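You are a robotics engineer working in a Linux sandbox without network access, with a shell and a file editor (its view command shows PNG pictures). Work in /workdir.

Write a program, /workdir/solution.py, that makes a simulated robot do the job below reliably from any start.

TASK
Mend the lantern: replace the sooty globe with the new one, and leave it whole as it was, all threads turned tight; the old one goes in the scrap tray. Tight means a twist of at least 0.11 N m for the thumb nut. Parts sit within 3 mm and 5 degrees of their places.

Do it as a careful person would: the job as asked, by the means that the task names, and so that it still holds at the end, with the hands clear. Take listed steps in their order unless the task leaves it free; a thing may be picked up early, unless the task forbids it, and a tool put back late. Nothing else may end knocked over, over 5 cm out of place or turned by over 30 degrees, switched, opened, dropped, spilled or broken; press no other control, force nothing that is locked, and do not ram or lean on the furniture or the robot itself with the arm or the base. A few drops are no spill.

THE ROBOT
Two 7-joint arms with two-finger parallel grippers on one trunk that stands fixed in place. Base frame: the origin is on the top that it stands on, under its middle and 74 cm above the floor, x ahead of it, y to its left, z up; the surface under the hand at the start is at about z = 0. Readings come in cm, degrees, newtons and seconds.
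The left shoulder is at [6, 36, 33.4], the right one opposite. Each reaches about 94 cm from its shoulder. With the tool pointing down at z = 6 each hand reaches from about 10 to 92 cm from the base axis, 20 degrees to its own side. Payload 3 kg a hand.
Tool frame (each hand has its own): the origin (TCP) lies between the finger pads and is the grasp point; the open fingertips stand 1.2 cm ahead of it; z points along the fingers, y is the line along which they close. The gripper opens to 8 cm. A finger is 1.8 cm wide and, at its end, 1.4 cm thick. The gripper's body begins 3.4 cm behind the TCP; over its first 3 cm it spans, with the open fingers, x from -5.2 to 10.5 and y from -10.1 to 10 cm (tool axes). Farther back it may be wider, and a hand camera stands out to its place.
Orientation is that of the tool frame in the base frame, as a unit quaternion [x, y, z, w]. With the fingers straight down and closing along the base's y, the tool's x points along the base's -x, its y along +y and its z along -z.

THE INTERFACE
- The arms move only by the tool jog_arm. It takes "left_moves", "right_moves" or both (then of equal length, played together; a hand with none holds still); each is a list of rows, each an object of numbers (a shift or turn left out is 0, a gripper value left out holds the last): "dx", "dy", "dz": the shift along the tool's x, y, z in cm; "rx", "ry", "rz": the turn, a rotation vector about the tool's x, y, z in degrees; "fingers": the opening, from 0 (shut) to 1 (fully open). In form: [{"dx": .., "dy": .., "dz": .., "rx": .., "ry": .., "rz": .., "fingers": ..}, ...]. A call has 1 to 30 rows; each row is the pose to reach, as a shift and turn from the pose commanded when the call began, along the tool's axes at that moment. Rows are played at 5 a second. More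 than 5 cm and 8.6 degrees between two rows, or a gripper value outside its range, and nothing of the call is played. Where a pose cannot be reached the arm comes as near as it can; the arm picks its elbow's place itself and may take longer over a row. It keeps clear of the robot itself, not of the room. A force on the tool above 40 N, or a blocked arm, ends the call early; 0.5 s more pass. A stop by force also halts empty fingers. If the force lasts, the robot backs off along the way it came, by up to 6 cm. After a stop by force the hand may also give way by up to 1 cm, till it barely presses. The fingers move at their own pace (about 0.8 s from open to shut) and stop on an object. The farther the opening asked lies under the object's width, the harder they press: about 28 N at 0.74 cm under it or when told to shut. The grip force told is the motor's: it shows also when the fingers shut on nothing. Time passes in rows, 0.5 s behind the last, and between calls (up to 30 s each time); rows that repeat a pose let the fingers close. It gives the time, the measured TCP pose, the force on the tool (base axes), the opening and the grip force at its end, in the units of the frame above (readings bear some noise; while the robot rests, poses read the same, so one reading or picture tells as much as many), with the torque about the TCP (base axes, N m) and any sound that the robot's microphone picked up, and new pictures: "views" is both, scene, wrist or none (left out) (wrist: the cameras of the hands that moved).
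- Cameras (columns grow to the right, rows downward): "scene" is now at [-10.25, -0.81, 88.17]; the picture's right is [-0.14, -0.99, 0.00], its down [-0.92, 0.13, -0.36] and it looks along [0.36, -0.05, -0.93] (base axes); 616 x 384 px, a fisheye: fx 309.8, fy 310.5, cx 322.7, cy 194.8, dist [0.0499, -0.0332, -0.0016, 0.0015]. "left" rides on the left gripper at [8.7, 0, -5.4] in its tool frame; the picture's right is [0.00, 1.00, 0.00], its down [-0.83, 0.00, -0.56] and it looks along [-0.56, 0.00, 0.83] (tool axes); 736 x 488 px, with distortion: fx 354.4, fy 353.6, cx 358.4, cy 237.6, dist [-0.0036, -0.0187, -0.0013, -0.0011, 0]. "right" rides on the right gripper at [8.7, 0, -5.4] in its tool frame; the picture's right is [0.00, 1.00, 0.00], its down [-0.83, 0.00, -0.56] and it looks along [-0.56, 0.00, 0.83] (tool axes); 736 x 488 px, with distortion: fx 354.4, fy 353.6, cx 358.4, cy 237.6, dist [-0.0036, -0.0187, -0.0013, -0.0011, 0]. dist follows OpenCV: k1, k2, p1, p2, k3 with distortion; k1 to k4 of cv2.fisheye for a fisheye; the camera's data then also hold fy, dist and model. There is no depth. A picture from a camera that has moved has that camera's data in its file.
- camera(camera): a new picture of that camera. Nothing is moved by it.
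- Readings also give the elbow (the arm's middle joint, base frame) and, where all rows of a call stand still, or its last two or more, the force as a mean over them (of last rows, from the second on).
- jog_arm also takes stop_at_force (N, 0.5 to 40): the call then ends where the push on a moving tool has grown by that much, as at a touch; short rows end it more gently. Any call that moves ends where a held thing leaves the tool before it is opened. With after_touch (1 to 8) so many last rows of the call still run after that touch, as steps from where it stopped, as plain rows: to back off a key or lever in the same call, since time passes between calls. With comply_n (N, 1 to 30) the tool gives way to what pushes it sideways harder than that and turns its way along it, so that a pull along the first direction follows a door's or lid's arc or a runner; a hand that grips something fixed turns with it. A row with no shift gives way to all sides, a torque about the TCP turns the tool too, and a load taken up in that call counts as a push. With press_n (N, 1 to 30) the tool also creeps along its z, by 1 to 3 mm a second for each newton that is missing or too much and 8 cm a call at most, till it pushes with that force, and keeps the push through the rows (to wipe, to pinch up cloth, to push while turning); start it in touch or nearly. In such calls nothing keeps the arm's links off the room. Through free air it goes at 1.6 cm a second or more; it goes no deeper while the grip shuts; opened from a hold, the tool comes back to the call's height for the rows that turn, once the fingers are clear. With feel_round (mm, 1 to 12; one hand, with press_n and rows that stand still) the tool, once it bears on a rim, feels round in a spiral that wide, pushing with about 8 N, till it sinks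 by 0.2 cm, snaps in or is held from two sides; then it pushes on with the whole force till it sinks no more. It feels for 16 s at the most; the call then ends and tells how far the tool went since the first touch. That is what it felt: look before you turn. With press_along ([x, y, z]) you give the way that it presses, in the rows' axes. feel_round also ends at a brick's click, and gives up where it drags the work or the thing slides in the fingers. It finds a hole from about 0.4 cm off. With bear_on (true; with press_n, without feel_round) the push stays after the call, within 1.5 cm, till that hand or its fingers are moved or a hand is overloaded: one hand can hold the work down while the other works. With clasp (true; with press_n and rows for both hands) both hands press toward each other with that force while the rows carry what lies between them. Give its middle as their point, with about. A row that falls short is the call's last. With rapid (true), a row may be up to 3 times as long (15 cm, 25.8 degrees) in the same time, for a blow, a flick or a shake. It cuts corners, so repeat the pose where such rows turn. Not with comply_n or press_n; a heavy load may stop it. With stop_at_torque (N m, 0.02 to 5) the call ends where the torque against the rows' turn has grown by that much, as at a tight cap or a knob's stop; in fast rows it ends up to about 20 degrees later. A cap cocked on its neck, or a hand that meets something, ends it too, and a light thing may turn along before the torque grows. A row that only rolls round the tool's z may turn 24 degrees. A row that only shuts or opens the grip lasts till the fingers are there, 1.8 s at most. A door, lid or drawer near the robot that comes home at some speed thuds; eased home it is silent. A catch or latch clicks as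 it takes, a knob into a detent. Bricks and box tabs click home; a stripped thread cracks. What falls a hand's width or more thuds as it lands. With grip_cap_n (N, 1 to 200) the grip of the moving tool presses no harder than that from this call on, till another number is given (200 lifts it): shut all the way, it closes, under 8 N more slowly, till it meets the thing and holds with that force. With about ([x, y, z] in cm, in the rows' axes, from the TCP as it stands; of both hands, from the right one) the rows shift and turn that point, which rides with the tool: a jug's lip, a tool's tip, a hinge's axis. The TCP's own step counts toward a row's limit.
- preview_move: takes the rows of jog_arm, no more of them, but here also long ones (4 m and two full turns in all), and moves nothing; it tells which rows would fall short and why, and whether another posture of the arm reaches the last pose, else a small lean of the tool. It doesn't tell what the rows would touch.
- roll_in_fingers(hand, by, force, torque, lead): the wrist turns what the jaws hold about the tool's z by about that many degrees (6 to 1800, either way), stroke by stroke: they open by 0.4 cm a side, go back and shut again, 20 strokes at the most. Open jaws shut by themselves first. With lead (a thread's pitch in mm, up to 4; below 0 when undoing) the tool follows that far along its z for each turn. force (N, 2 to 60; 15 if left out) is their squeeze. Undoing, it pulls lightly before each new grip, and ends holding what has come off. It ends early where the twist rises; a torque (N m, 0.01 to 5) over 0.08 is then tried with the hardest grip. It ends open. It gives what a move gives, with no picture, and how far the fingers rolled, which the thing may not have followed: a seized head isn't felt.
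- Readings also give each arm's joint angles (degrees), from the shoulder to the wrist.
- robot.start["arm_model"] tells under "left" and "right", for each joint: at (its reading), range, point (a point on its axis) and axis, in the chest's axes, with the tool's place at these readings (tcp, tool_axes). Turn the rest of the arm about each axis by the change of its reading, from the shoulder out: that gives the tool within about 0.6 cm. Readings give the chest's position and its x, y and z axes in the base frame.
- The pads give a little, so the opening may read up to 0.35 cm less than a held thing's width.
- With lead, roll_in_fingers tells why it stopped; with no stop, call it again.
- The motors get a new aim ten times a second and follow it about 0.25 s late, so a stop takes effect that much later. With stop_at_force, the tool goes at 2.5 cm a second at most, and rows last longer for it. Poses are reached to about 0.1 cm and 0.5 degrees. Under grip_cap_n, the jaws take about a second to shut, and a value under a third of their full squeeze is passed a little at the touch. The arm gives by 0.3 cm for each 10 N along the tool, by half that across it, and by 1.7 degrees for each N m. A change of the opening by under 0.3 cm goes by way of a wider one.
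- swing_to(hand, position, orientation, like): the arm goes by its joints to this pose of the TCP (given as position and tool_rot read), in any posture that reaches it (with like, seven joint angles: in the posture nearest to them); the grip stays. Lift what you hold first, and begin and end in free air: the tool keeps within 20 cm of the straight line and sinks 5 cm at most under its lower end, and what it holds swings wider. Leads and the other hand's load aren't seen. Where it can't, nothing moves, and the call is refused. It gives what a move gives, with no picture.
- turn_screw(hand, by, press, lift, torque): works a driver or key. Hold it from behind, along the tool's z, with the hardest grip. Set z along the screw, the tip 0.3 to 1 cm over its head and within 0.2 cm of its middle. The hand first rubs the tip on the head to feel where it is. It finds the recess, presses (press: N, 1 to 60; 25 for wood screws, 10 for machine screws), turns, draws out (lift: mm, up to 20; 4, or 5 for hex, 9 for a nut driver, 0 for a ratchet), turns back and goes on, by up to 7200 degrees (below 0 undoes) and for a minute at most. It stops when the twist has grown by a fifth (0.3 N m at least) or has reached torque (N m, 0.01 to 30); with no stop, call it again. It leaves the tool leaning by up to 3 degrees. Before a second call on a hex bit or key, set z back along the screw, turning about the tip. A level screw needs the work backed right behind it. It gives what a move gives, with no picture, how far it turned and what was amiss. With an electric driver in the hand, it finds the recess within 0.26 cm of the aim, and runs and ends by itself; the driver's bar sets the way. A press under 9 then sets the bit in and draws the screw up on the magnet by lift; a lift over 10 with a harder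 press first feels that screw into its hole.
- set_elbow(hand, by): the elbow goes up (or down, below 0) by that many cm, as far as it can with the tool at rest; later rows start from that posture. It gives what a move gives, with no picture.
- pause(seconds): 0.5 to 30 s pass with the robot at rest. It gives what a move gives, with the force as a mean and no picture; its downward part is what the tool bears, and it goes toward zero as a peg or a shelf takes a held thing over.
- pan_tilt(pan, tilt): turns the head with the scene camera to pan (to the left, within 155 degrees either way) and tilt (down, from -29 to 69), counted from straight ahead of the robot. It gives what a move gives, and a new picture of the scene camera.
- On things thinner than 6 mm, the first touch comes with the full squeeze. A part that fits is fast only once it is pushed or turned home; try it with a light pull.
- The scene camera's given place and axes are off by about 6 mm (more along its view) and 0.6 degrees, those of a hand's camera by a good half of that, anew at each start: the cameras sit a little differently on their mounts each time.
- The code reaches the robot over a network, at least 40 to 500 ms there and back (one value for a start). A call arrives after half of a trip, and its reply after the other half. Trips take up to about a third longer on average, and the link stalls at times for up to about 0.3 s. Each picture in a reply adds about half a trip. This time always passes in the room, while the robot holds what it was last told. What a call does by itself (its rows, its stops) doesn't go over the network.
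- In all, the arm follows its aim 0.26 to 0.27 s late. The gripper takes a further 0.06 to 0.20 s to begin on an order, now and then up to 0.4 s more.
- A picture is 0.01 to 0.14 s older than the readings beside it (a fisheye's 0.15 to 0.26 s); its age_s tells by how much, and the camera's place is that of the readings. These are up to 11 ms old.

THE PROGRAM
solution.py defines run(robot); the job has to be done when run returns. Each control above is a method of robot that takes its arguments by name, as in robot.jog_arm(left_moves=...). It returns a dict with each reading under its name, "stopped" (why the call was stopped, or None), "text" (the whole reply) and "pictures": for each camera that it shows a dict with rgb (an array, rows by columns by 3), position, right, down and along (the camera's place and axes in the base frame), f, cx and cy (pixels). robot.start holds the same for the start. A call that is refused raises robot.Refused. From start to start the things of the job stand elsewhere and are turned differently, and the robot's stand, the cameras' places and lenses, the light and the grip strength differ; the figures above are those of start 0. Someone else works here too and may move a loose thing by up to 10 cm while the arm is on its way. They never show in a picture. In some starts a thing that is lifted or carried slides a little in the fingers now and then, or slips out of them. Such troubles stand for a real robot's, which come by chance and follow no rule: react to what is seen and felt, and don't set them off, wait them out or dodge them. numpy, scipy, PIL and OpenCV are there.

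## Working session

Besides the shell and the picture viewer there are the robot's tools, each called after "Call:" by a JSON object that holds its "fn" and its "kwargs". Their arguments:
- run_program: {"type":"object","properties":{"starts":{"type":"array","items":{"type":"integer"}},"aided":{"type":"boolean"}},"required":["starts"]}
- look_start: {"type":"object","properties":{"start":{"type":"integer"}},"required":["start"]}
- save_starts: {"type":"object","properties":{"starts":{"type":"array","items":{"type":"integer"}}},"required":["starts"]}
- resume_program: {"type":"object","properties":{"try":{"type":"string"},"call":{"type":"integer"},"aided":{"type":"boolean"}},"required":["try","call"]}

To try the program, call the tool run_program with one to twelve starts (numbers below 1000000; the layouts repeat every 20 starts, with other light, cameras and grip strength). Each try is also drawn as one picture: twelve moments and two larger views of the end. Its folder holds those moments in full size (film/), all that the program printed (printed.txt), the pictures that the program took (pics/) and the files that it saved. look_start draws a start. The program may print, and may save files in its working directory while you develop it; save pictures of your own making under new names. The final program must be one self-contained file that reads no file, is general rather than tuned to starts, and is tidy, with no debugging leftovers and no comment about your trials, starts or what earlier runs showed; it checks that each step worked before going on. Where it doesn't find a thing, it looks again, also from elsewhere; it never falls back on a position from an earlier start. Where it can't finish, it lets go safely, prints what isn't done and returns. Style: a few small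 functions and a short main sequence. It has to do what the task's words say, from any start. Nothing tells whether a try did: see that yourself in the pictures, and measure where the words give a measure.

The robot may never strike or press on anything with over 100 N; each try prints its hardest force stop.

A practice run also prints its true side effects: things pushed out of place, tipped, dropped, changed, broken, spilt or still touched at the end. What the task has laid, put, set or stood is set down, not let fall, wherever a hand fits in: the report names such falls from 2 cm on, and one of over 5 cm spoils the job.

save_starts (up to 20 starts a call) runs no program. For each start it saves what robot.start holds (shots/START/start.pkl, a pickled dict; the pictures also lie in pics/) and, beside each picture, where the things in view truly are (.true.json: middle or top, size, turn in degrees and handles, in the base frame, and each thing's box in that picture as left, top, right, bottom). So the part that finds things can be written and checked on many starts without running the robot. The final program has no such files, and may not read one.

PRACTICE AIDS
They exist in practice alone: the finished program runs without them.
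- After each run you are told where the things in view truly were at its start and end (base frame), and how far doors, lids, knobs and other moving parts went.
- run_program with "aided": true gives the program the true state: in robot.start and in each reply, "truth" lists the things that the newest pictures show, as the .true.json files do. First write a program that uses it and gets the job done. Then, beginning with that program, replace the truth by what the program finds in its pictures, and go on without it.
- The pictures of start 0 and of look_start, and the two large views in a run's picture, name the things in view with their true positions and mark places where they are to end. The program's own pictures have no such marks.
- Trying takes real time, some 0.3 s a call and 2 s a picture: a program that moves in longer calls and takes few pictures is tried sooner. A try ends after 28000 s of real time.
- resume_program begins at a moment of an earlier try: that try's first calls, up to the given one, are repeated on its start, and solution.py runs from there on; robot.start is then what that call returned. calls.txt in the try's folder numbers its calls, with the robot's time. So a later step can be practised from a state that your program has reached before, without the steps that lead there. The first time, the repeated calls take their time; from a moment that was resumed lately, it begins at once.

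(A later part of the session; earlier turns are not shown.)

Call:
{"fn": "run_program", "kwargs": {"starts": [1,2,3,4,6,7,8,12], "aided": true}}

```text
start 1: the program ran to its end; ended at 659 s after 405 calls; force stops 0; side effects: none; picture: runs/015_start1/film.png
truly, at the start (base frame, cm): gas lantern middle [30.2, 20.5, 10.4], turned -87.0 degrees; new globe middle [32.6, 35.6, 3.1], turned -84.0 degrees; hood middle [30.2, 20.5, 17.7], turned -87.0 degrees; thumb nut middle [30.2, 20.5, 20.1], turned -87.0 degrees; sooty globe middle [30.2, 20.5, 13.5], turned -87.0 degrees; scrap tray top [20.5, 4.0, 0.4], turned -119.0 degrees; leaflet middle [56.7, 4.7, 13.3], turned -111.0 degrees
truly, at the end (base frame, cm): gas lantern middle [30.6, 20.3, 10.4], turned -89.0 degrees; new globe middle [30.6, 20.3, 13.5], turned -173.0 degrees; hood middle [30.6, 20.3, 17.7], turned -96.0 degrees; thumb nut middle [30.6, 20.3, 20.0], turned -9.0 degrees; sooty globe middle [20.1, 4.0, 3.5], turned -137.0 degrees; scrap tray top [20.5, 4.0, 0.4], turned -119.0 degrees
F[-2.6 -3.7 12.5] Mz0.01 w2.47 g23.7 q7 -163 
386  631.0 r roll<snug_up             p[30.53 20.29 21.05] F[-0.9 -1.7  8.8] Mz0.05 w2.47 g24.3 q7 -160 
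387  632.2 r bear_down<snug_up        p[30.53 20.29 21.05] F[-1.5 -2.5 11.5] Mz0.06 w2.47 g23.9 q7 -160 
388  633.4 r roll<snug_up             p[30.54 20.31 21.04] F[-1.4 -2.2 11.1] Mz0.08 w2.47 g23.4 q7 -157 
389  634.6 r roll<snug_up             p[30.54 20.31 21.02] F[-0.9  1.1 10.6] Mz0.12 w2.47 g23.5 q7 -154 
390  636.1 r roll<snug_up             p[30.54 20.32 21.01] F[-1.8 -1.6 11.4] Mz0.17 w2.47 g24.3 q7 -151 
391  637.4 r roll<snug_up             p[30.54 20.34 21.  ] F[-0.6 -1.7 11.1] Mz0.06 w2.47 g24.2 q7 -148 
392  638.6 r roll<snug_up             p[30.58 20.33 20.96] F[-0.4  1.5 10.5] Mz0.17 w2.47 g24.0 q7 -146 
393  639.8 r roll<snug_up             p[30.58 20.33 20.93] F[-1.2  1.5  9.2] Mz0.12 w2.48 g24.6 q7 -142 
394  641.0 r bear_down<snug_up        p[30.59 20.33 20.92] F[-1.8  0.3 11.7] Mz0.13 w2.48 g24.0 q7 -142 
395  642.3 r roll<snug_up             p[30.59 20.32 20.87] F[-2.3  1.5  9.4] Mz0.18 w2.51 g24.0 q7 -140 
396  643.5 r bear_down<snug_up        p[30.58 20.32 20.86] F[-0.1  1.1 12.2] Mz0.06 w2.51 g23.7 q7 -140 
397  644.7 r roll<snug_up             p[30.62 20.35 20.84] F[-1.6 -2.  12.8] Mz0.15 w2.52 g24.1 q7 -137 
     TRUTH [30.6, 20.3, 10.4] -89.0 nut [30.6, 20.3, 20.0] -9.0 rel 80.0
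399  646.2 r bear_down<screw_tight    p[30.63 20.33 20.84] F[0.5 1.9 2.6] Mz0.03 w2.52 g24.2 q7 -136 
400  647.4 r open<let_go              p[30.63 20.21 20.63] F[ 0.2 -0.1  0. ] Mz0.01 w4.56 g0.1 q7 -137 
401  649.0 r let_go<tighten           p[30.41 20.32 25.61] F[ 0.4 -0.3  0.2] Mz0.06 w4.56 g0.1 q7 -137 
        fit sight v[74] lantern [30.58 20.26  0.    0.    0.  ] seen 0.24 err [-0.02 -0.04 -0.05] tilt 0 yaw -89.0
      sight v74 call 402 lantern True score 0.51 [30.58 20.26  0.  ] true [30.6  20.3   0.05] tilt 0
        fit sight v[74] nut [30.54 20.26 19.27  0.    0.  ] seen 0.84 err [-0.06 -0.04  0.02] tilt 0 yaw -9.0
      sight v74 call 402 nut True score 0.94 [30.54 20.26 19.27] true [30.6  20.3  19.25] tilt 0
The lantern is mended.
403  650.7 r open<free_hands          p[30.41 20.32 25.59] F[-0.4  0.4  0.1] Mz-0.01 w7.99 g0.0 q7 -137 
404  652.3 r rise<free_hands          p[30.51 20.28 35.83] F[ 1.3 -0.7  0.8] Mz0.02 w7.99 g0.0 q7 -138 
405  658.5 r swing<park               p[ 14.22 -96.35  47.52] F[ 0.3 -0.2 -0.5] Mz0.01 w7.99 g0.1 q7 0 
END clock 658.5 calls 405 views 75 cpu 50.303142475

start 2: the program ran to its end; ended at 752 s after 394 calls; force stops 0; side effects: none; picture: runs/015_start2/film.png
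truly, at the start (base frame, cm): gas lantern middle [35.7, 2.6, 10.4], turned -96.0 degrees; new globe middle [19.8, 10.5, 3.1], turned 79.0 degrees; hood middle [35.7, 2.6, 17.7], turned -96.0 degrees; thumb nut middle [35.7, 2.6, 20.1], turned -96.0 degrees; sooty globe middle [35.7, 2.6, 13.5], turned -96.0 degrees; scrap tray top [19.6, -4.9, 0.4], turned -84.0 degrees; leaflet middle [53.8, -28.9, 13.3], turned -107.0 degrees
truly, at the end (base frame, cm): gas lantern middle [36.0, 2.8, 10.4], turned -99.0 degrees; new globe middle [35.9, 2.8, 13.5], turned 54.0 degrees; hood middle [35.9, 2.8, 17.7], turned -105.0 degrees; thumb nut middle [36.0, 2.8, 20.0], turned -7.0 degrees; sooty globe middle [20.1, -4.9, 3.5], turned -129.0 degrees; scrap tray top [19.6, -4.9, 0.4], turned -84.0 degrees
pped in row 19 (right hand): the torque grew by the amount asked; the commanded pose is now the measured one
     TRUTH [35.9, 2.7, 10.4] -96.0 nut [35.9, 2.7, 20.0] 16.0 rel 112.0
376  722.3 r bear_down<snug_up        p[35.83  2.71 21.08] F[-3.8 -2.5 11.8] Mz0.02 w2.43 g37.9 q7 79 
377  723.7 r roll<snug_up             p[35.83  2.73 21.08] F[-3.1 -2.6 12.1] Mz0.05 w2.43 g37.8 q7 82 
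378  725.1 r roll<snug_up             p[35.82  2.81 21.06] F[-3.  -1.9 11.7] Mz0.04 w2.43 g37.5 q7 85 
379  726.6 r roll<snug_up             p[35.82  2.81 21.05] F[-2.6 -0.2  9.8] Mz0.09 w2.43 g37.9 q7 88 
380  728.0 r bear_down<snug_up        p[35.83  2.81 21.05] F[-3.  -1.6 14. ] Mz0.02 w2.43 g38.3 q7 88 
381  729.5 r roll<snug_up             p[35.84  2.81 21.04] F[-2.4  0.6 12. ] Mz0.07 w2.43 g38.2 q7 91 
382  730.9 r roll<snug_up             p[35.84  2.83 21.03] F[-4.6 -2.2 13.3] Mz0.13 w2.43 g38.3 q7 94 
383  732.4 r roll<snug_up             p[35.84  2.83 21.02] F[-0.4 -1.7 12.7] Mz0.12 w2.43 g38.1 q7 97 
384  733.8 r roll<snug_up             p[35.9   2.85 21.01] F[-2.9  0.6 12.3] Mz0.1 w2.43 g37.8 q7 100 
385  735.3 r roll<snug_up             p[35.9   2.83 21.  ] F[-0.5  2.2 11.3] Mz0.17 w2.43 g38.4 q7 103 
386  736.7 r roll<snug_up             p[35.93  2.78 20.98] F[1.1 1.5 9.6] Mz0.17 w2.43 g38.3 q7 106 
     TRUTH [36.0, 2.8, 10.4] -99.0 nut [36.0, 2.8, 20.0] -7.0 rel 92.0
388  738.6 r bear_down<screw_tight    p[35.93  2.78 20.98] F[1.3 2.5 3. ] Mz0.07 w2.43 g38.0 q7 106 
389  740.3 r open<let_go              p[35.93  2.78 20.97] F[ 0.6 -0.3  0.1] Mz0.0 w4.55 g0.1 q7 106 
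390  742.1 r let_go<tighten           p[35.81  2.66 25.79] F[ 0.8 -0.1 -0.2] Mz-0.01 w4.55 g0.0 q7 104 
        fit sight v[73] lantern [36.04  2.75  0.    0.    0.  ] seen 0.27 err [ 0.04 -0.05 -0.05] tilt 0 yaw -99.0
      sight v73 call 391 lantern True score 0.54 [36.04  2.75  0.  ] true [36.    2.8   0.05] tilt 0
        fit sight v[73] nut [35.97  2.72 19.28  0.    0.  ] seen 0.83 err [-0.03 -0.08  0.03] tilt 0 yaw -7.0
      sight v73 call 391 nut True score 0.99 [35.97  2.72 19.28] true [36.    2.8  19.25] tilt 0
The lantern is mended.
392  744.2 r open<free_hands          p[35.81  2.67 25.78] F[-0.1  0.3  0.7] Mz0.0 w7.95 g0.1 q7 104 
393  746.1 r rise<free_hands          p[35.88  2.7  36.07] F[ 0.2 -0.3 -0.1] Mz-0.01 w7.95 g0.1 q7 102 
394  751.9 r swing<park               p[ 14.24 -96.32  47.51] F[-0.7  0.3 -0.1] Mz0.03 w7.95 g0.1 q7 -0 
END clock 751.9 calls 394 views 74 cpu 49.816163246

start 3: the program ran to its end; ended at 650 s after 394 calls; force stops 0; side effects: none; picture: runs/015_start3/film.png
truly, at the start (base frame, cm): gas lantern middle [16.1, 16.3, 10.4], turned -88.0 degrees; new globe middle [18.1, 28.7, 3.1], turned 130.0 degrees; hood middle [16.1, 16.3, 17.7], turned -88.0 degrees; thumb nut middle [16.1, 16.3, 20.1], turned -88.0 degrees; sooty globe middle [16.1, 16.3, 13.5], turned -88.0 degrees; scrap tray top [19.4, -6.8, 0.4], turned -91.0 degrees; leaflet middle [44.5, 3.9, 13.3], turned -83.0 degrees
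truly, at the end (base frame, cm): gas lantern middle [16.4, 17.4, 10.4], turned -100.0 degrees; hood middle [16.4, 17.4, 17.7], turned -110.0 degrees; thumb nut middle [16.4, 17.4, 20.0], turned 90.0 degrees; sooty globe middle [19.0, -7.0, 3.5], turned -10.0 degrees; scrap tray top [19.4, -6.8, 0.4], turned -91.0 degrees
nut      p[16.39 17.28 21.1 ] F[-1.4 -0.8  0.9] Mz0.01 w2.47 g25.4 q7 -188 
376  622.2 r bear_down<screw_tight    p[16.35 17.3  21.09] F[-1.8 -1.3  4.6] Mz-0.05 w2.47 g24.8 q7 -188 
377  623.7 r roll<screw_tight         p[16.37 17.27 21.06] F[-0.3  0.1 -0.6] Mz0.01 w2.47 g24.9 q7 -176 stopped in row 3 (right hand): the torque grew by the amount asked; the commanded pose is now the measured one
     TRUTH [16.4, 17.2, 10.4] -96.0 nut [16.4, 17.2, 20.0] 95.0 rel -169.0
379  625.3 r bear_down<snug_up        p[16.38 17.32 21.06] F[-1.  -4.1 13.6] Mz-0.02 w2.47 g24.7 q7 -176 
380  626.6 r roll<snug_up             p[16.3  17.4  20.99] F[-2.  -1.5 12.3] Mz0.1 w2.47 g25.0 q7 -173 
381  627.9 r bear_down<snug_up        p[16.3  17.4  20.98] F[-3.8 -1.2 13.6] Mz0.09 w2.47 g25.3 q7 -173 
382  629.2 r roll<snug_up             p[16.37 17.45 20.91] F[-1.2 -1.3 13.3] Mz0.12 w2.49 g24.8 q7 -170 
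383  630.5 r roll<snug_up             p[16.38 17.49 20.83] F[-1.3 -1.3 13.2] Mz0.15 w2.5 g25.2 q7 -167 
384  631.8 r roll<snug_up             p[16.39 17.46 20.83] F[-1.8 -0.1 11.8] Mz0.16 w2.5 g25.0 q7 -164 
385  633.1 r bear_down<snug_up        p[16.39 17.46 20.82] F[-2.7 -0.4 15.5] Mz0.08 w2.5 g25.0 q7 -164 
386  634.4 r roll<snug_up             p[16.41 17.48 20.82] F[-1.5  0.  15.2] Mz0.22 w2.51 g24.8 q7 -161 
     TRUTH [16.4, 17.4, 10.4] -100.0 nut [16.4, 17.4, 20.0] 90.0 rel -170.0
388  636.1 r bear_down<screw_tight    p[16.42 17.36 20.84] F[0.4 1.7 3.7] Mz0.01 w2.51 g24.9 q7 -161 
389  637.6 r open<let_go              p[16.45 17.38 20.83] F[-0.2  0.   0.4] Mz0.02 w4.63 g0.0 q7 -161 
390  639.3 r let_go<tighten           p[16.42 17.2  25.67] F[-0.4  0.9 -0.6] Mz0.01 w4.63 g0.1 q7 -163 
        fit sight v[71] lantern [16.37 17.44  0.    0.    0.  ] seen 0.27 err [-0.03  0.04 -0.05] tilt 0 yaw -100.0
      sight v71 call 391 lantern True score 0.49 [16.37 17.44  0.  ] true [16.4  17.4   0.05] tilt 0
        fit sight v[71] nut [16.41 17.46 19.31  0.    0.  ] seen 0.83 err [0.01 0.06 0.06] tilt 0 yaw 90.0
      sight v71 call 391 nut True score 0.91 [16.41 17.46 19.31] true [16.4  17.4  19.25] tilt 0
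The lantern is mended.
392  641.1 r open<free_hands          p[16.43 17.2  25.66] F[-0.8 -0.5  0.1] Mz-0.01 w8.01 g0.0 q7 -163 
393  642.8 r rise<free_hands          p[16.36 17.32 35.97] F[-0.2 -0.6  0.4] Mz0.0 w8.01 g0.1 q7 -166 
394  649.8 r swing<park               p[ 14.33 -96.33  47.51] F[0.4 0.  0.7] Mz0.01 w8.01 g0.0 q7 0 
END clock 649.8 calls 394 views 72 cpu 42.145253964

start 4: the program ran to its end; ended at 697 s after 398 calls; force stops 0; side effects: none; picture: runs/015_start4/film.png
truly, at the start (base frame, cm): gas lantern middle [26.6, 16.5, 10.4], turned -97.0 degrees; new globe middle [41.5, 27.6, 3.1], turned 26.0 degrees; hood middle [26.6, 16.5, 17.7], turned -97.0 degrees; thumb nut middle [26.6, 16.5, 20.1], turned -97.0 degrees; sooty globe middle [26.6, 16.5, 13.5], turned -97.0 degrees; scrap tray top [21.1, -0.1, 0.4], turned -91.0 degrees; leaflet middle [59.4, -11.7, 13.3], turned -104.0 degrees
truly, at the end (base frame, cm): gas lantern middle [26.6, 18.2, 10.4], turned -69.0 degrees; new globe middle [26.7, 18.2, 13.5], turned 83.0 degrees; hood middle [26.6, 18.2, 17.7], turned -70.0 degrees; thumb nut middle [26.6, 18.2, 20.0], turned 27.0 degrees; sooty globe middle [21.2, -0.1, 3.5], turned -139.0 degrees; scrap tray top [21.1, -0.1, 0.4], turned -91.0 degrees
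 21.07] F[-1.4 -3.3  8.7] Mz0.0 w2.45 g43.1 q7 -144 
379  666.4 r roll<snug_up             p[26.61 18.1  21.07] F[-0.3 -0.8  9.8] Mz0.02 w2.45 g42.7 q7 -142 
380  667.8 r bear_down<snug_up        p[26.61 18.11 21.07] F[-1.6 -0.9 12.9] Mz0.04 w2.45 g43.2 q7 -142 
381  669.1 r roll<snug_up             p[26.62 18.11 21.06] F[-2.  -2.6 11.8] Mz0.02 w2.45 g42.7 q7 -139 
382  670.5 r roll<snug_up             p[26.62 18.13 21.06] F[-3.7 -1.6 12. ] Mz0.04 w2.45 g43.2 q7 -136 
383  671.9 r roll<snug_up             p[26.62 18.15 21.05] F[-2.  -2.5 12.1] Mz0.06 w2.45 g43.1 q7 -133 
384  673.3 r roll<snug_up             p[26.63 18.14 21.05] F[-1.7 -1.3 12.5] Mz0.1 w2.45 g42.7 q7 -130 
385  674.6 r roll<snug_up             p[26.67 18.2  21.04] F[-2.  -1.6 12.9] Mz0.07 w2.45 g42.8 q7 -127 
386  676.0 r roll<snug_up             p[26.69 18.18 21.03] F[ 0.4  1.3 11.4] Mz0.15 w2.44 g43.3 q7 -124 
387  677.4 r roll<snug_up             p[26.69 18.18 21.03] F[-1.2  0.5 10.9] Mz0.11 w2.44 g43.0 q7 -122 
388  678.7 r roll<snug_up             p[26.72 18.17 21.02] F[-1.3  1.   9.8] Mz0.15 w2.44 g42.8 q7 -118 
389  680.1 r bear_down<snug_up        p[26.72 18.18 21.01] F[ 0.1 -3.5 14.4] Mz0.08 w2.44 g43.3 q7 -118 
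390  681.5 r roll<snug_up             p[26.71 18.26 21.01] F[-0.7 -2.6 14.6] Mz0.23 w2.44 g42.9 q7 -115 
     TRUTH [26.6, 18.2, 10.4] -69.0 nut [26.6, 18.2, 20.0] 27.0 rel 96.0
392  683.3 r bear_down<screw_tight    p[26.72 18.24 21.01] F[0.  2.9 1.9] Mz0.06 w2.44 g43.0 q7 -115 
393  684.7 r open<let_go              p[26.63 18.12 20.91] F[ 0.9 -0.6 -0.2] Mz-0.02 w4.65 g0.0 q7 -115 
394  686.4 r let_go<tighten           p[26.78 18.11 25.99] F[ 0.  -0.4 -0.2] Mz0.0 w4.65 g0.1 q7 -117 
        fit sight v[74] lantern [26.64 18.31  0.    0.    0.  ] seen 0.23 err [ 0.04  0.11 -0.05] tilt 0 yaw -69.0
      sight v74 call 395 lantern True score 0.52 [26.64 18.31  0.  ] true [26.6  18.2   0.05] tilt 0
        fit sight v[74] nut [26.68 18.28 19.31  0.    0.  ] seen 0.91 err [0.08 0.08 0.06] tilt 0 yaw 27.0
      sight v74 call 395 nut True score 0.99 [26.68 18.28 19.31] true [26.6  18.2  19.25] tilt 0
The lantern is mended.
396  688.4 r open<free_hands          p[26.77 18.11 25.96] F[ 0.8 -0.3  1.4] Mz0.02 w8.0 g0.0 q7 -117 
397  690.2 r rise<free_hands          p[26.64 18.1  35.95] F[ 1.6  0.4 -0.7] Mz-0.02 w8.0 g0.1 q7 -119 
398  697.3 r swing<park               p[ 14.24 -96.38  47.53] F[ 0.5  0.2 -0.2] Mz0.0 w8.0 g0.0 q7 -0 
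END clock 697.3 calls 398 views 75 cpu 48.052356973

start 6: the program ran to its end; ended at 473 s after 245 calls; force stops 0; side effects: none; picture: runs/015_start6/film.png
truly, at the start (base frame, cm): gas lantern middle [22.0, 19.6, 10.4], turned -68.0 degrees; new globe middle [51.2, 17.6, 3.1], turned 146.0 degrees; hood middle [22.0, 19.6, 17.7], turned -68.0 degrees; thumb nut middle [22.0, 19.6, 20.1], turned -68.0 degrees; sooty globe middle [22.0, 19.6, 13.5], turned -68.0 degrees; scrap tray top [32.5, -9.7, 0.4], turned -97.0 degrees; leaflet middle [54.9, -16.6, 13.3], turned -97.0 degrees
truly, at the end (base frame, cm): gas lantern middle [21.9, 19.6, 10.4], turned -63.0 degrees; new globe middle [21.8, 19.7, 13.5], turned 9.0 degrees; hood middle [43.5, 31.5, 1.6], turned -76.0 degrees; sooty globe middle [32.9, -10.2, 3.5], turned 31.0 degrees
7  0.   0. ] Mz0.01 w8.01 g0.0 q7 -49 
        fit sight v[44] lantern [22.05 19.65  0.    0.    0.  ] seen 0.17 err [ 0.15  0.05 -0.05] tilt 0 yaw -63.0
      sight v44 call 234 lantern True score 0.38 [22.05 19.65  0.  ] true [21.9  19.6   0.05] tilt 0
      sight v44 call 234 tray False score 0.00 [ 32. -10.   0.] true [32.5 -9.7  0. ] tilt None
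        fit sight v[44] hood [43.37 31.5   0.    0.    0.  ] seen 0.82 err [-0.13 -0.    0.  ] tilt 0 yaw -76.0
      sight v44 call 234 hood True score 1.00 [43.37 31.5   0.  ] true [43.5 31.5  0. ] tilt 0
   choose right 0 [('hood', np.float64(-10.0)), ('lantern', np.float64(5.8))]
235  446.8 r open<reach_for           p[42.76 31.5  35.76] F[-0.5  0.  -0.1] Mz0.01 w8.01 g0.1 q7 -49 
Setback: the right arm finds no way down to the hood.
236  448.3 r open<free_hands          p[42.76 31.5  35.76] F[-0.7  0.7 -0.3] Mz0.0 w8.01 g0.0 q7 -49 
   choose right 0 [('hood', np.float64(-10.0)), ('lantern', np.float64(5.8))]
237  450.9 r open<reach_for           p[42.76 31.5  35.76] F[ 0.  -0.1  0.4] Mz-0.02 w8.01 g0.0 q7 -49 
Setback: the right arm finds no way down to the hood.
238  452.5 r open<free_hands          p[42.76 31.49 35.76] F[-0.4 -0.1  0.9] Mz-0.02 w8.01 g0.1 q7 -49 
   choose right 0 [('hood', np.float64(-10.0)), ('lantern', np.float64(5.8))]
239  455.4 r open<reach_for           p[42.76 31.5  35.76] F[ 1.  -0.7 -0.7] Mz-0.02 w8.01 g0.0 q7 -49 
Setback: the right arm finds no way down to the hood.
240  456.9 r open<free_hands          p[42.76 31.5  35.76] F[-0.5 -0.4  0.8] Mz-0.05 w8.01 g0.0 q7 -49 
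   choose right 0 [('hood', np.float64(-10.0)), ('lantern', np.float64(5.8))]
241  459.7 r open<reach_for           p[42.76 31.5  35.76] F[-0.3 -0.4 -0.2] Mz0.02 w8.01 g0.0 q7 -49 
Setback: the right arm finds no way down to the hood.
242  461.3 r open<free_hands          p[42.76 31.5  35.76] F[ 0.4 -0.3  0.2] Mz0.03 w8.01 g0.0 q7 -49 
   choose right 0 [('hood', np.float64(-10.0)), ('lantern', np.float64(5.8))]
243  464.1 r open<reach_for           p[42.76 31.5  35.76] F[0.1 0.3 0. ] Mz-0.01 w8.01 g0.1 q7 -49 
Setback: the right arm finds no way down to the hood.
Giving up, as it went wrong too often. Not done: put the hood back, screw the thumb nut tight.
244  465.7 r open<free_hands          p[42.76 31.5  35.76] F[0.3 0.3 0.5] Mz-0.01 w8.01 g0.0 q7 -49 
245  473.2 r swing<park               p[ 14.25 -96.37  47.5 ] F[ 0.1  0.1 -0.3] Mz-0.02 w8.01 g0.0 q7 -0 
END clock 473.2 calls 245 views 45 cpu 45.871125192

start 7: the program ran to its end; ended at 654 s after 397 calls; force stops 0; side effects: none; picture: runs/015_start7/film.png
truly, at the start (base frame, cm): gas lantern middle [24.2, 9.6, 10.4], turned -114.0 degrees; new globe middle [37.2, 14.1, 3.1], turned 128.0 degrees; hood middle [24.2, 9.6, 17.7], turned -114.0 degrees; thumb nut middle [24.2, 9.6, 20.1], turned -114.0 degrees; sooty globe middle [24.2, 9.6, 13.5], turned -114.0 degrees; scrap tray top [33.2, -16.5, 0.4], turned -60.0 degrees; leaflet middle [63.8, -20.8, 13.3], turned -91.0 degrees
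truly, at the end (base frame, cm): gas lantern middle [24.8, 10.7, 10.4], turned -106.0 degrees; new globe middle [24.9, 10.7, 13.5], turned -173.0 degrees; hood middle [24.8, 10.7, 17.7], turned -76.0 degrees; thumb nut middle [24.8, 10.7, 20.0], turned 30.0 degrees; sooty globe middle [33.0, -17.0, 3.5], turned -127.0 degrees; scrap tray top [33.2, -16.5, 0.4], turned -60.0 degrees
0.4] -100.0 nut [24.8, 10.4, 20.0] 55.0 rel 155.0
378  626.2 r bear_down<snug_up        p[24.85 10.6  21.06] F[-1.5 -5.4 11.6] Mz-0.01 w2.43 g29.9 q7 -182 
379  627.5 r roll<snug_up             p[24.77 10.72 21.03] F[-2.4 -3.7 11.9] Mz-0.02 w2.43 g30.6 q7 -179 
380  628.7 r roll<snug_up             p[24.79 10.77 21.01] F[-2.6 -2.2 11.2] Mz0.06 w2.43 g29.8 q7 -176 
381  630.0 r roll<snug_up             p[24.77 10.79 21.  ] F[-1.  -1.  11.8] Mz0.07 w2.43 g29.5 q7 -173 
382  631.2 r roll<snug_up             p[24.77 10.78 20.99] F[-0.9  0.6 10.8] Mz0.07 w2.43 g30.2 q7 -170 
383  632.5 r roll<snug_up             p[24.78 10.77 20.98] F[-1.1  0.3 10.8] Mz0.11 w2.43 g30.1 q7 -168 
384  633.8 r roll<snug_up             p[24.81 10.78 20.96] F[-0.2  0.2 10.4] Mz0.13 w2.43 g30.6 q7 -164 
385  635.0 r roll<snug_up             p[24.84 10.74 20.92] F[0.2 2.2 8.2] Mz0.08 w2.43 g29.5 q7 -161 
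386  636.2 r bear_down<snug_up        p[24.84 10.74 20.92] F[-0.6 -0.8 12.5] Mz0.07 w2.43 g30.0 q7 -161 
387  637.5 r roll<snug_up             p[24.83 10.69 20.95] F[ 0.6  0.4 13.3] Mz0.11 w2.43 g29.7 q7 -158 
388  638.8 r roll<snug_up             p[24.84 10.69 20.94] F[ 0.4  1.1 12.5] Mz0.21 w2.43 g29.3 q7 -155 
389  640.2 r roll<snug_up             p[24.85 10.77 20.88] F[-0.1 -2.4 12. ] Mz0.21 w2.43 g29.8 q7 -153 
     TRUTH [24.8, 10.7, 10.4] -105.0 nut [24.8, 10.7, 20.0] 30.0 rel 135.0
391  641.7 r bear_down<screw_tight    p[24.8  10.66 20.91] F[-0.1  3.1  2.2] Mz0.02 w2.43 g30.1 q7 -153 
392  642.8 r open<let_go              p[24.82 10.56 20.82] F[-0.4 -0.1  0. ] Mz-0.06 w4.57 g0.1 q7 -152 
393  644.4 r let_go<tighten           p[24.75 10.6  25.83] F[ 0.1 -0.2  0.4] Mz-0.01 w4.57 g0.2 q7 -156 
        fit sight v[74] lantern [24.84 10.75  0.    0.    0.  ] seen 0.27 err [ 0.04  0.05 -0.05] tilt 0 yaw -106.0
      sight v74 call 394 lantern True score 0.50 [24.84 10.75  0.  ] true [24.8  10.7   0.05] tilt 0
        fit sight v[74] nut [24.82 10.74 19.29  0.    0.  ] seen 0.88 err [0.02 0.04 0.04] tilt 0 yaw 30.0
      sight v74 call 394 nut True score 0.95 [24.82 10.74 19.29] true [24.8  10.7  19.25] tilt 0
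The lantern is mended.
395  646.1 r open<free_hands          p[24.76 10.6  25.82] F[0.1 0.6 0.3] Mz-0.02 w7.97 g0.0 q7 -156 
396  647.8 r rise<free_hands          p[24.95 10.44 36.1 ] F[0.  0.  0.2] Mz0.01 w7.97 g0.1 q7 -160 
397  653.8 r swing<park               p[ 14.23 -96.32  47.54] F[0.3 0.1 0.7] Mz0.02 w7.97 g0.1 q7 -1 
END clock 653.8 calls 397 views 75 cpu 49.503297021

start 8: the program ran to its end; ended at 712 s after 440 calls; force stops 0; side effects: none; picture: runs/015_start8/film.png
truly, at the start (base frame, cm): gas lantern middle [39.2, 0.6, 10.4], turned -108.0 degrees; new globe middle [29.5, 19.4, 3.1], turned 5.0 degrees; hood middle [39.2, 0.6, 17.7], turned -108.0 degrees; thumb nut middle [39.2, 0.6, 20.1], turned -108.0 degrees; sooty globe middle [39.2, 0.6, 13.5], turned -108.0 degrees; scrap tray top [21.3, -10.5, 0.4], turned -56.0 degrees; leaflet middle [62.1, -21.5, 13.3], turned -93.0 degrees
truly, at the end (base frame, cm): gas lantern middle [40.4, 0.9, 10.4], turned -127.0 degrees; new globe middle [40.4, 1.0, 13.5], turned -83.0 degrees; hood middle [40.4, 0.9, 17.7], turned 125.0 degrees; thumb nut middle [40.4, 0.9, 20.0], turned 25.0 degrees; sooty globe middle [22.0, -10.9, 3.5], turned -127.0 degrees; scrap tray top [21.3, -10.5, 0.4], turned -56.0 degrees
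   p[40.16  0.8  21.03] F[-0.4  0.4 -0.1] Mz-0.01 w4.16 g0.1 q7 -188 
422  686.4 r close_on<regrip_nut      p[40.17  0.8  21.02] F[-0.4 -0.5  0.8] Mz-0.02 w2.53 g35.6 q7 -188 
423  687.6 r bear_down<screw_tight    p[40.18  0.79 21.02] F[-2.8  0.8  4.9] Mz-0.02 w2.53 g34.5 q7 -188 
424  688.8 r roll<screw_tight         p[40.3  0.8 21. ] F[ 0.  -0.3  1.2] Mz-0.07 w2.48 g34.7 q7 -182 stopped in row 2 (right hand): the torque grew by the amount asked; the commanded pose is now the measured one
     TRUTH [40.3, 0.8, 10.4] -126.0 nut [40.3, 0.8, 20.0] 27.0 rel 153.0
426  690.2 r bear_down<snug_up        p[40.31  0.81 21.  ] F[-4.4 -2.7 12.6] Mz0.04 w2.48 g34.7 q7 -182 
427  691.5 r roll<snug_up             p[40.33  0.94 20.99] F[-3.3 -1.1 12.6] Mz0.09 w2.47 g35.3 q7 -180 
428  692.8 r bear_down<snug_up        p[40.34  0.95 20.99] F[-4.4 -1.9 15.8] Mz-0.02 w2.47 g34.8 q7 -180 
429  694.1 r roll<snug_up             p[40.37  0.96 20.91] F[-2.3 -0.9 14.3] Mz0.0 w2.46 g35.0 q7 -176 
430  695.3 r roll<snug_up             p[40.38  0.96 20.87] F[-0.7 -1.4 12.7] Mz0.16 w2.45 g35.0 q7 -173 
431  696.6 r bear_down<snug_up        p[40.38  0.97 20.87] F[-2.3 -1.4 15.3] Mz0.05 w2.45 g35.8 q7 -173 
432  697.8 r roll<snug_up             p[40.37  0.95 20.84] F[-0.2  1.6 13. ] Mz0.19 w2.45 g34.3 q7 -171 
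     TRUTH [40.3, 0.9, 10.4] -127.0 nut [40.4, 0.9, 20.0] 25.0 rel 152.0
434  699.3 r bear_down<screw_tight    p[40.38  0.92 20.84] F[0.4 2.3 1.8] Mz0.05 w2.45 g34.9 q7 -170 
435  700.3 r open<let_go              p[40.38  0.81 20.73] F[ 0.6 -0.5 -0.4] Mz-0.04 w4.57 g0.0 q7 -170 
436  702.0 r let_go<tighten           p[40.37  0.87 25.74] F[ 0.  -0.5 -0.6] Mz0.0 w4.57 g0.1 q7 -173 
        fit sight v[82] lantern [40.37  0.9   0.    0.    0.  ] seen 0.26 err [-0.03  0.   -0.05] tilt 0 yaw -127.0
      sight v82 call 437 lantern True score 0.50 [40.37  0.9   0.  ] true [40.4   0.9   0.05] tilt 0
        fit sight v[82] nut [40.38  0.93 19.34  0.    0.  ] seen 0.81 err [-0.02  0.03  0.09] tilt 0 yaw 25.0
      sight v82 call 437 nut True score 0.94 [40.38  0.93 19.34] true [40.4   0.9  19.25] tilt 0
The lantern is mended.
438  703.6 r open<free_hands          p[40.35  0.88 25.73] F[-0.2 -1.1 -0.4] Mz-0.02 w7.97 g0.0 q7 -173 
439  705.3 r rise<free_hands          p[40.35  0.73 36.17] F[-0.1 -0.7  0.2] Mz-0.03 w7.97 g0.0 q7 -175 
440  711.6 r swing<park               p[ 14.24 -96.41  47.45] F[-0.6 -0.4  0. ] Mz-0.01 w7.97 g0.0 q7 0 
END clock 711.6 calls 440 views 83 cpu 54.748174708

start 12: the program ran to its end; ended at 661 s after 404 calls; force stops 0; side effects: none; picture: runs/015_start12/film.png
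truly, at the start (base frame, cm): gas lantern middle [20.8, 20.0, 10.4], turned -83.0 degrees; new globe middle [8.9, 6.7, 3.1], turned -23.0 degrees; hood middle [20.8, 20.0, 17.7], turned -83.0 degrees; thumb nut middle [20.8, 20.0, 20.1], turned -83.0 degrees; sooty globe middle [20.8, 20.0, 13.5], turned -83.0 degrees; scrap tray top [19.6, -8.9, 0.4], turned -10.0 degrees
truly, at the end (base frame, cm): gas lantern middle [20.7, 20.8, 10.4], turned -83.0 degrees; new globe middle [20.7, 20.7, 13.5], turned -39.0 degrees; hood middle [20.7, 20.8, 17.7], turned -83.0 degrees; thumb nut middle [20.7, 20.8, 20.0], turned 99.0 degrees; sooty globe middle [19.1, -9.0, 3.5], turned 11.0 degrees; scrap tray top [19.6, -8.9, 0.4], turned -10.0 degrees
2] F[-1.8 -3.8 11.9] Mz0.04 w2.49 g43.8 q7 -182 
385  632.2 r roll<snug_up             p[20.64 20.96 21.01] F[-1.3 -1.7 10.5] Mz0.03 w2.49 g44.6 q7 -180 
386  633.5 r bear_down<snug_up        p[20.67 20.99 21.01] F[-3.8 -4.3 16. ] Mz0.0 w2.49 g44.3 q7 -180 
387  634.8 r roll<snug_up             p[20.68 21.05 20.96] F[-2.5 -4.1 14.7] Mz-0.04 w2.45 g44.0 q7 -177 
388  636.1 r roll<snug_up             p[20.67 21.04 20.92] F[-1.9 -3.2 13.2] Mz0.07 w2.45 g44.1 q7 -174 
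389  637.5 r roll<snug_up             p[20.67 21.07 20.9 ] F[-0.5 -1.2 12. ] Mz0.09 w2.44 g44.1 q7 -171 
390  638.8 r bear_down<snug_up        p[20.67 21.07 20.9 ] F[-0.8  2.3 14.6] Mz0.04 w2.44 g43.7 q7 -171 
391  640.1 r roll<snug_up             p[20.68 21.07 20.89] F[-1.5  1.4 15.8] Mz0.14 w2.44 g44.0 q7 -168 
392  641.4 r roll<snug_up             p[20.69 21.05 20.87] F[-2.9  1.5 17. ] Mz0.15 w2.44 g44.0 q7 -165 
393  642.7 r roll<snug_up             p[20.73 21.05 20.86] F[-2.  -0.7 14.8] Mz0.15 w2.44 g44.2 q7 -162 
394  644.0 r roll<snug_up             p[20.73 21.05 20.85] F[-0.3 -0.6 14.6] Mz0.15 w2.44 g43.8 q7 -159 
395  645.3 r roll<snug_up             p[20.74 21.04 20.84] F[-0.8  0.3 14. ] Mz0.15 w2.45 g43.9 q7 -156 
396  646.6 r roll<snug_up             p[20.74 21.04 20.84] F[ 0.7 -2.  16.7] Mz0.2 w2.45 g43.6 q7 -154 
     TRUTH [20.6, 20.9, 10.4] -82.0 nut [20.6, 20.9, 20.0] 100.0 rel -178.0
398  648.2 r bear_down<screw_tight    p[20.75 20.98 20.83] F[1.3 0.  3. ] Mz0.02 w2.45 g44.2 q7 -153 
399  649.6 r open<let_go              p[20.63 20.88 20.65] F[ 0.2 -0.5  0.3] Mz0.02 w4.63 g0.0 q7 -153 
400  651.3 r let_go<tighten           p[20.73 20.9  25.69] F[-0.6 -0.1  0.1] Mz0.0 w4.63 g0.1 q7 -154 
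        fit sight v[72] lantern [20.64 20.75  0.    0.    0.  ] seen 0.26 err [-0.06 -0.05 -0.05] tilt 0 yaw -83.0
      sight v72 call 401 lantern True score 0.51 [20.64 20.75  0.  ] true [20.7  20.8   0.05] tilt 0
        fit sight v[72] nut [20.66 20.79 19.31  0.    0.  ] seen 0.83 err [-0.04 -0.01  0.06] tilt 0 yaw 99.0
      sight v72 call 401 nut True score 0.89 [20.66 20.79 19.31] true [20.7  20.8  19.25] tilt 0
The lantern is mended.
402  653.1 r open<free_hands          p[20.73 20.91 25.71] F[0.  0.7 0.4] Mz0.04 w8.0 g0.1 q7 -154 
403  654.8 r rise<free_hands          p[20.97 21.03 35.98] F[ 0.7 -0.5  0. ] Mz-0.01 w8.0 g0.1 q7 -155 
404  661.4 r swing<park               p[ 14.21 -96.4   47.48] F[-0.1 -0.5 -0.2] Mz-0.02 w8.0 g0.2 q7 -0 
END clock 661.4 calls 404 views 73 cpu 40.728704934
```

```bash
cd /workdir; ls; ls dev runs; cat dev/build.sh; cat dev/p1_see.py
```

```text
dev
pics
runs
shots
solution.py
start0
dev:
a1.py
base.py
build.sh
camutil.py
core.py
e1.py
kin.py
mont.py
ovl.py
p1_see.py
p2_plan.py
p3_arm.py
p4_bench.py
p5_job.py
see0.py
t_mast.py
t_overlay.py
t_plan.py
t_plan2.py
t_shape.py
t_sight9.py
t_survey.py
tail.py
x1.py

runs:
002_start0
003_start0
004_start0
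005_start0
006_start0
007_start0
008_start0
009_start0
010_start0
011_start0
012_start0
012_start14
012_start5
013_start14
014_start14
015_start1
015_start12
015_start2
015_start3
015_start4
015_start6
015_start7
015_start8
#!/bin/bash
cd /workdir
cat dev/p1_see.py dev/p2_plan.py dev/p3_arm.py dev/p4_bench.py dev/p5_job.py > dev/core.py
if [ "$1" = final ]; then cp dev/core.py solution.py; else cat dev/core.py dev/tail.py > solution.py; fi
python3 -c "import ast;ast.parse(open('solution.py').read())"; wc -l dev/core.py
"""Mend the lantern: swap its sooty globe for the new one and screw it together again.

Lengths are in cm, angles in degrees, forces in N. The pose of a round thing is
[x, y, height of its foot, tilt about x, tilt about y] in the base frame.
"""
from collections import namedtuple

import cv2
import numpy as np
from scipy.linalg import block_diag
from scipy.ndimage import gaussian_filter1d, map_coordinates
from scipy.spatial.transform import Rotation

UP = np.array([0.0, 0.0, 1.0])

# Weights on log RGB; across a real edge of that colour the weighted sum steps by more than 1.
YELLOW, RED, DARK, PALE = np.float32([(0, 2.5, -2.5), (5, -5, 0), (-1, -1, -1), (-8, 0, 8)])

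# A contour is the outline of coaxial circles (radius, height); only the sharp circles are fitted.
Contour = namedtuple("Contour", "circles colour count sharp")
SHAPES = {
    "lantern": [Contour([(5.45, 0.2), (5.29, 3.7), (5.12, 4.53), (4.96, 5.08)], YELLOW, 96, (1, 2, 3))],
    "nut": [Contour([(1.26, 0.5), (1.28, 1.41), (1.2, 1.53)], YELLOW, 48, (0, 1, 2)),
            Contour([(0.324, 1.53)], DARK, 16, (0,))],
    "hood": [Contour([(3.67, 0.14), (1.5, 3.24)], RED, 72, (0, 1)), Contour([(0.342, 3.24)], DARK, 16, (0,))],
    "sooty globe": [Contour([(2.79, 0), (2.78, 6.2)], DARK + PALE / 2, 72, (1,))],
    "new globe": [Contour([(2.79, 0), (2.78, 6.2)], PALE, 72, (0, 1)), Contour([(2.52, 0)], -PALE, 36, (0,))],
}
# Flat things: corners of the face that is looked for, its colour, and the headings that it may have.
Panel = namedtuple("Panel", "corners colour headings step")
PANELS = {
    "tray": Panel([(-6.5, -5.5, 3), (6.5, -5.5, 3), (6.5, 5.5, 3), (-6.5, 5.5, 3)], RED, range(0, 180, 10), 1.0),
    "leaflet": Panel([(-21, -9.6, 0.3), (21, -9.6, 0.3), (21, 4, 26.4), (-21, 4, 26.4)], PALE, range(-140, -39, 4), 1.5),
}


def turn(axis, degrees):
    return Rotation.from_rotvec(np.multiply.outer(np.radians(degrees), axis)).as_matrix()


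def spin_between(axes, other):
    return Rotation.from_matrix(axes.T @ other).as_rotvec(degrees=True)


def at(xy, z):
    return np.array([xy[0], xy[1], z], float)


def tilt_of(pose):
    return turn([pose[3], pose[4], 0], 1.0)


def grid(centre, radius, step):
    offsets = np.arange(-round(radius / step), round(radius / step) + 1) * step
    x, y = np.meshgrid(centre[0] + offsets, centre[1] + offsets)
    return np.stack([x.ravel(), y.ravel(), np.full(x.size, centre[2])], 1)


# ---------------------------------------------------------------- seeing

class View:
    """A picture with its lens and its camera's pose, corrected by the error of the camera's mount."""

    def __init__(self, picture, mount=np.zeros(6)):
        self.picture = picture
        self.rgb = picture["rgb"].astype(np.float32)
        self.tone = np.log(cv2.GaussianBlur(self.rgb, (0, 0), 0.8) + 8)
        axes = np.array([picture[key] for key in ("right", "down", "along")]).T
        self.given = np.array(picture["position"], float), Rotation.from_matrix(axes).as_matrix()
        self.correct(mount)

    def correct(self, mount):
        position, axes = self.given
        self.mount, self.eye, self.axes = mount, position + axes @ mount[:3], axes @ turn(mount[3:], 1.0)

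    def project(self, points):
        x, y, z = np.moveaxis((points - self.eye) @ self.axes, -1, 0)
        lens, k = self.picture, self.picture["dist"]
        if lens["model"] == "fisheye":
            r = np.hypot(x, y) + 1e-9
            a = np.arctan2(r, z)
            gain = a * np.polyval([k[3], k[2], k[1], k[0], 1], a * a) / r
            u, v = x * gain, y * gain
        else:
            x, y = x / np.maximum(z, 0.1), y / np.maximum(z, 0.1)
            r2 = np.minimum(x * x + y * y, 2)
            gain = np.polyval([k[4], k[1], k[0], 1], r2)
            u = x * gain + 2 * k[2] * x * y + k[3] * (r2 + 2 * x * x)
            v = y * gain + 2 * k[3] * x * y + k[2] * (r2 + 2 * y * y)
        return np.stack([lens["cx"] + lens["f"] * u, lens["cy"] + lens["fy"] * v], -1)

    def shade(self, points, colour):
        return sample(self.tone @ colour, self.project(points))


def sample(image, pixels):
    return map_coordinates(image, [pixels[..., 1], pixels[..., 0]], order=1, cval=np.nan)


def outline(circles, eye, count):
    """Points where the line of sight from eye grazes the circles, their outward directions and circles."""
    angle = np.arange(count) * 2 * np.pi / count
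    out = np.stack([np.cos(angle), np.sin(angle), 0 * angle], 1)
    radius, height = np.array(circles, float).T
    circle = ((radius - (eye @ out.T)[..., None]) / (eye[..., 2, None, None] - height)).argmax(-1)
    return out * radius[circle][..., None] + height[circle][..., None] * UP, out, circle


def contrast(view, points, out, colour, width):
    """How well a rim of that colour shows at the points, from about 0 to 1."""
    inside = np.fmax(view.shade(points - 0.3 * width * out, colour), view.shade(points - width * out, colour))
    step = inside - view.shade(points + width * out, colour)
    return np.nan_to_num(np.clip(step / 2, -0.5, 1)).mean(-1)


def scan_round(view, name, places, width):
    contour = SHAPES[name][0]
    points, out, _ = outline(contour.circles, view.eye - places, 24)
    return contrast(view, places[:, None] + points, out, contour.colour, width)


def scan_panel(view, name, places):
    """The best score of a flat thing at each place, and its heading there."""
    panel = PANELS[name]
    corners = np.array(panel.corners, float)
    sides = np.roll(corners, -1, 0) - corners
    points = (corners + sides * np.linspace(0.1, 0.9, 5)[:, None, None]).reshape(-1, 3)
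    out = np.tile(-np.roll(sides / np.linalg.norm(sides, axis=1, keepdims=True), -1, 0), (5, 1))
    scores = np.array([contrast(view, places[:, None] + points @ spin.T, out @ spin.T, panel.colour, panel.step)
                       for spin in turn(UP, panel.headings)])
    return scores.max(0), np.array(panel.headings)[scores.argmax(0)]


def find_edges(view, contour, pose, reach):
    """Points of the contour, with the normal and the pixel of the edge that shows within reach of each."""
    tilt = tilt_of(pose)
    points, out, circle = outline(contour.circles, (view.eye - pose[:3]) @ tilt, contour.count)
    pixels, ahead, outside = [view.project((points + 0.01 * d) @ tilt.T + pose[:3]) for d in (0, np.cross(UP, out), out)]
    normals = (ahead - pixels)[:, ::-1] * [1, -1]
    normals *= np.sign((normals * (outside - pixels)).sum(1, keepdims=True)) / np.linalg.norm(normals, axis=1, keepdims=True)
    offsets = np.arange(-reach - 2.5, reach + 2.6, 0.5)
    lines = pixels[:, None] + offsets[:, None] * normals[:, None]
    colours = np.array([sample(view.rgb[..., c], lines) for c in range(3)])
    slope = np.nan_to_num(np.linalg.norm(gaussian_filter1d(colours, 1.5, order=1), axis=0))
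    shade = sample(view.tone @ contour.colour, lines)
    step, middle = shade[:, :-10] - shade[:, 10:], slope[:, 5:-5]
    peak = (middle >= slope[:, 4:-6]) & (middle > slope[:, 6:-4]) & (step > 1)
    merit = np.where(peak, np.sqrt(middle) * np.minimum(step, 3) / (1 + (offsets[5:-5] / reach) ** 2), 0)
    best = merit.argmax(1) + 5
    before, top, after = [slope[np.arange(len(best)), best + k] for k in (-1, 0, 1)]
    offset = offsets[best] + 0.25 * (before - after) / np.minimum(before - 2 * top + after, -1e-6)
    found = (merit.max(1) > 0) & np.isin(circle, contour.sharp)
    return points[found], normals[found], (pixels + offset[:, None] * normals)[found]


def fit(views, things, reaches=(6, 4, 2.5), mount_spread=0.0):
    """Fit things, each (name, guess of its pose, matrix whose columns are that guess's spreads), to their edges.

    With a mount_spread the camera's mount is fitted too. Gives the poses and the share of each outline seen.
    """
    guess = np.concatenate([views[0].mount] + [pose for _, pose, _ in things])
    spread = block_diag(mount_spread * np.eye(6), *[spread for _, _, spread in things])
    spread = spread[:, spread.any(0)]
    change, unit = np.zeros(spread.shape[1]), np.eye(spread.shape[1])

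    def apply(change):
        state = guess + spread @ change
        for view in views:
            view.correct(state[:6])
        return state[6:].reshape(-1, 5)

    def misses(change):
        poses = apply(change)
        return np.concatenate([((view.project(points @ tilt_of(poses[k]).T + poses[k, :3]) - pixels) * normals).sum(1)
                               for view, k, (points, normals, pixels) in edges])

    for reach in reaches:
        poses = apply(change)
        edges = [(view, k, find_edges(view, contour, poses[k], reach))
                 for view in views for k, thing in enumerate(things) for contour in SHAPES[thing[0]]]
        miss = misses(change)
        jacobian = np.array([(misses(change + 1e-3 * column) - miss) / 1e-3 for column in unit])
        for scale in np.geomspace(reach / 2, reach / 5, 6):
            weighted = jacobian / (scale**2 + miss**2) * scale
            change = change - np.linalg.solve(weighted @ jacobian.T + unit, weighted @ miss + change)
            miss = misses(change)
    owners = np.concatenate([np.full(len(found[0]), k) for _, k, found in edges])
    counts = [len(views) * sum(contour.count for contour in SHAPES[name]) for name, _, _ in things]
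    return apply(change), np.bincount(owners[np.abs(miss) < 1], minlength=len(things)) / counts
```

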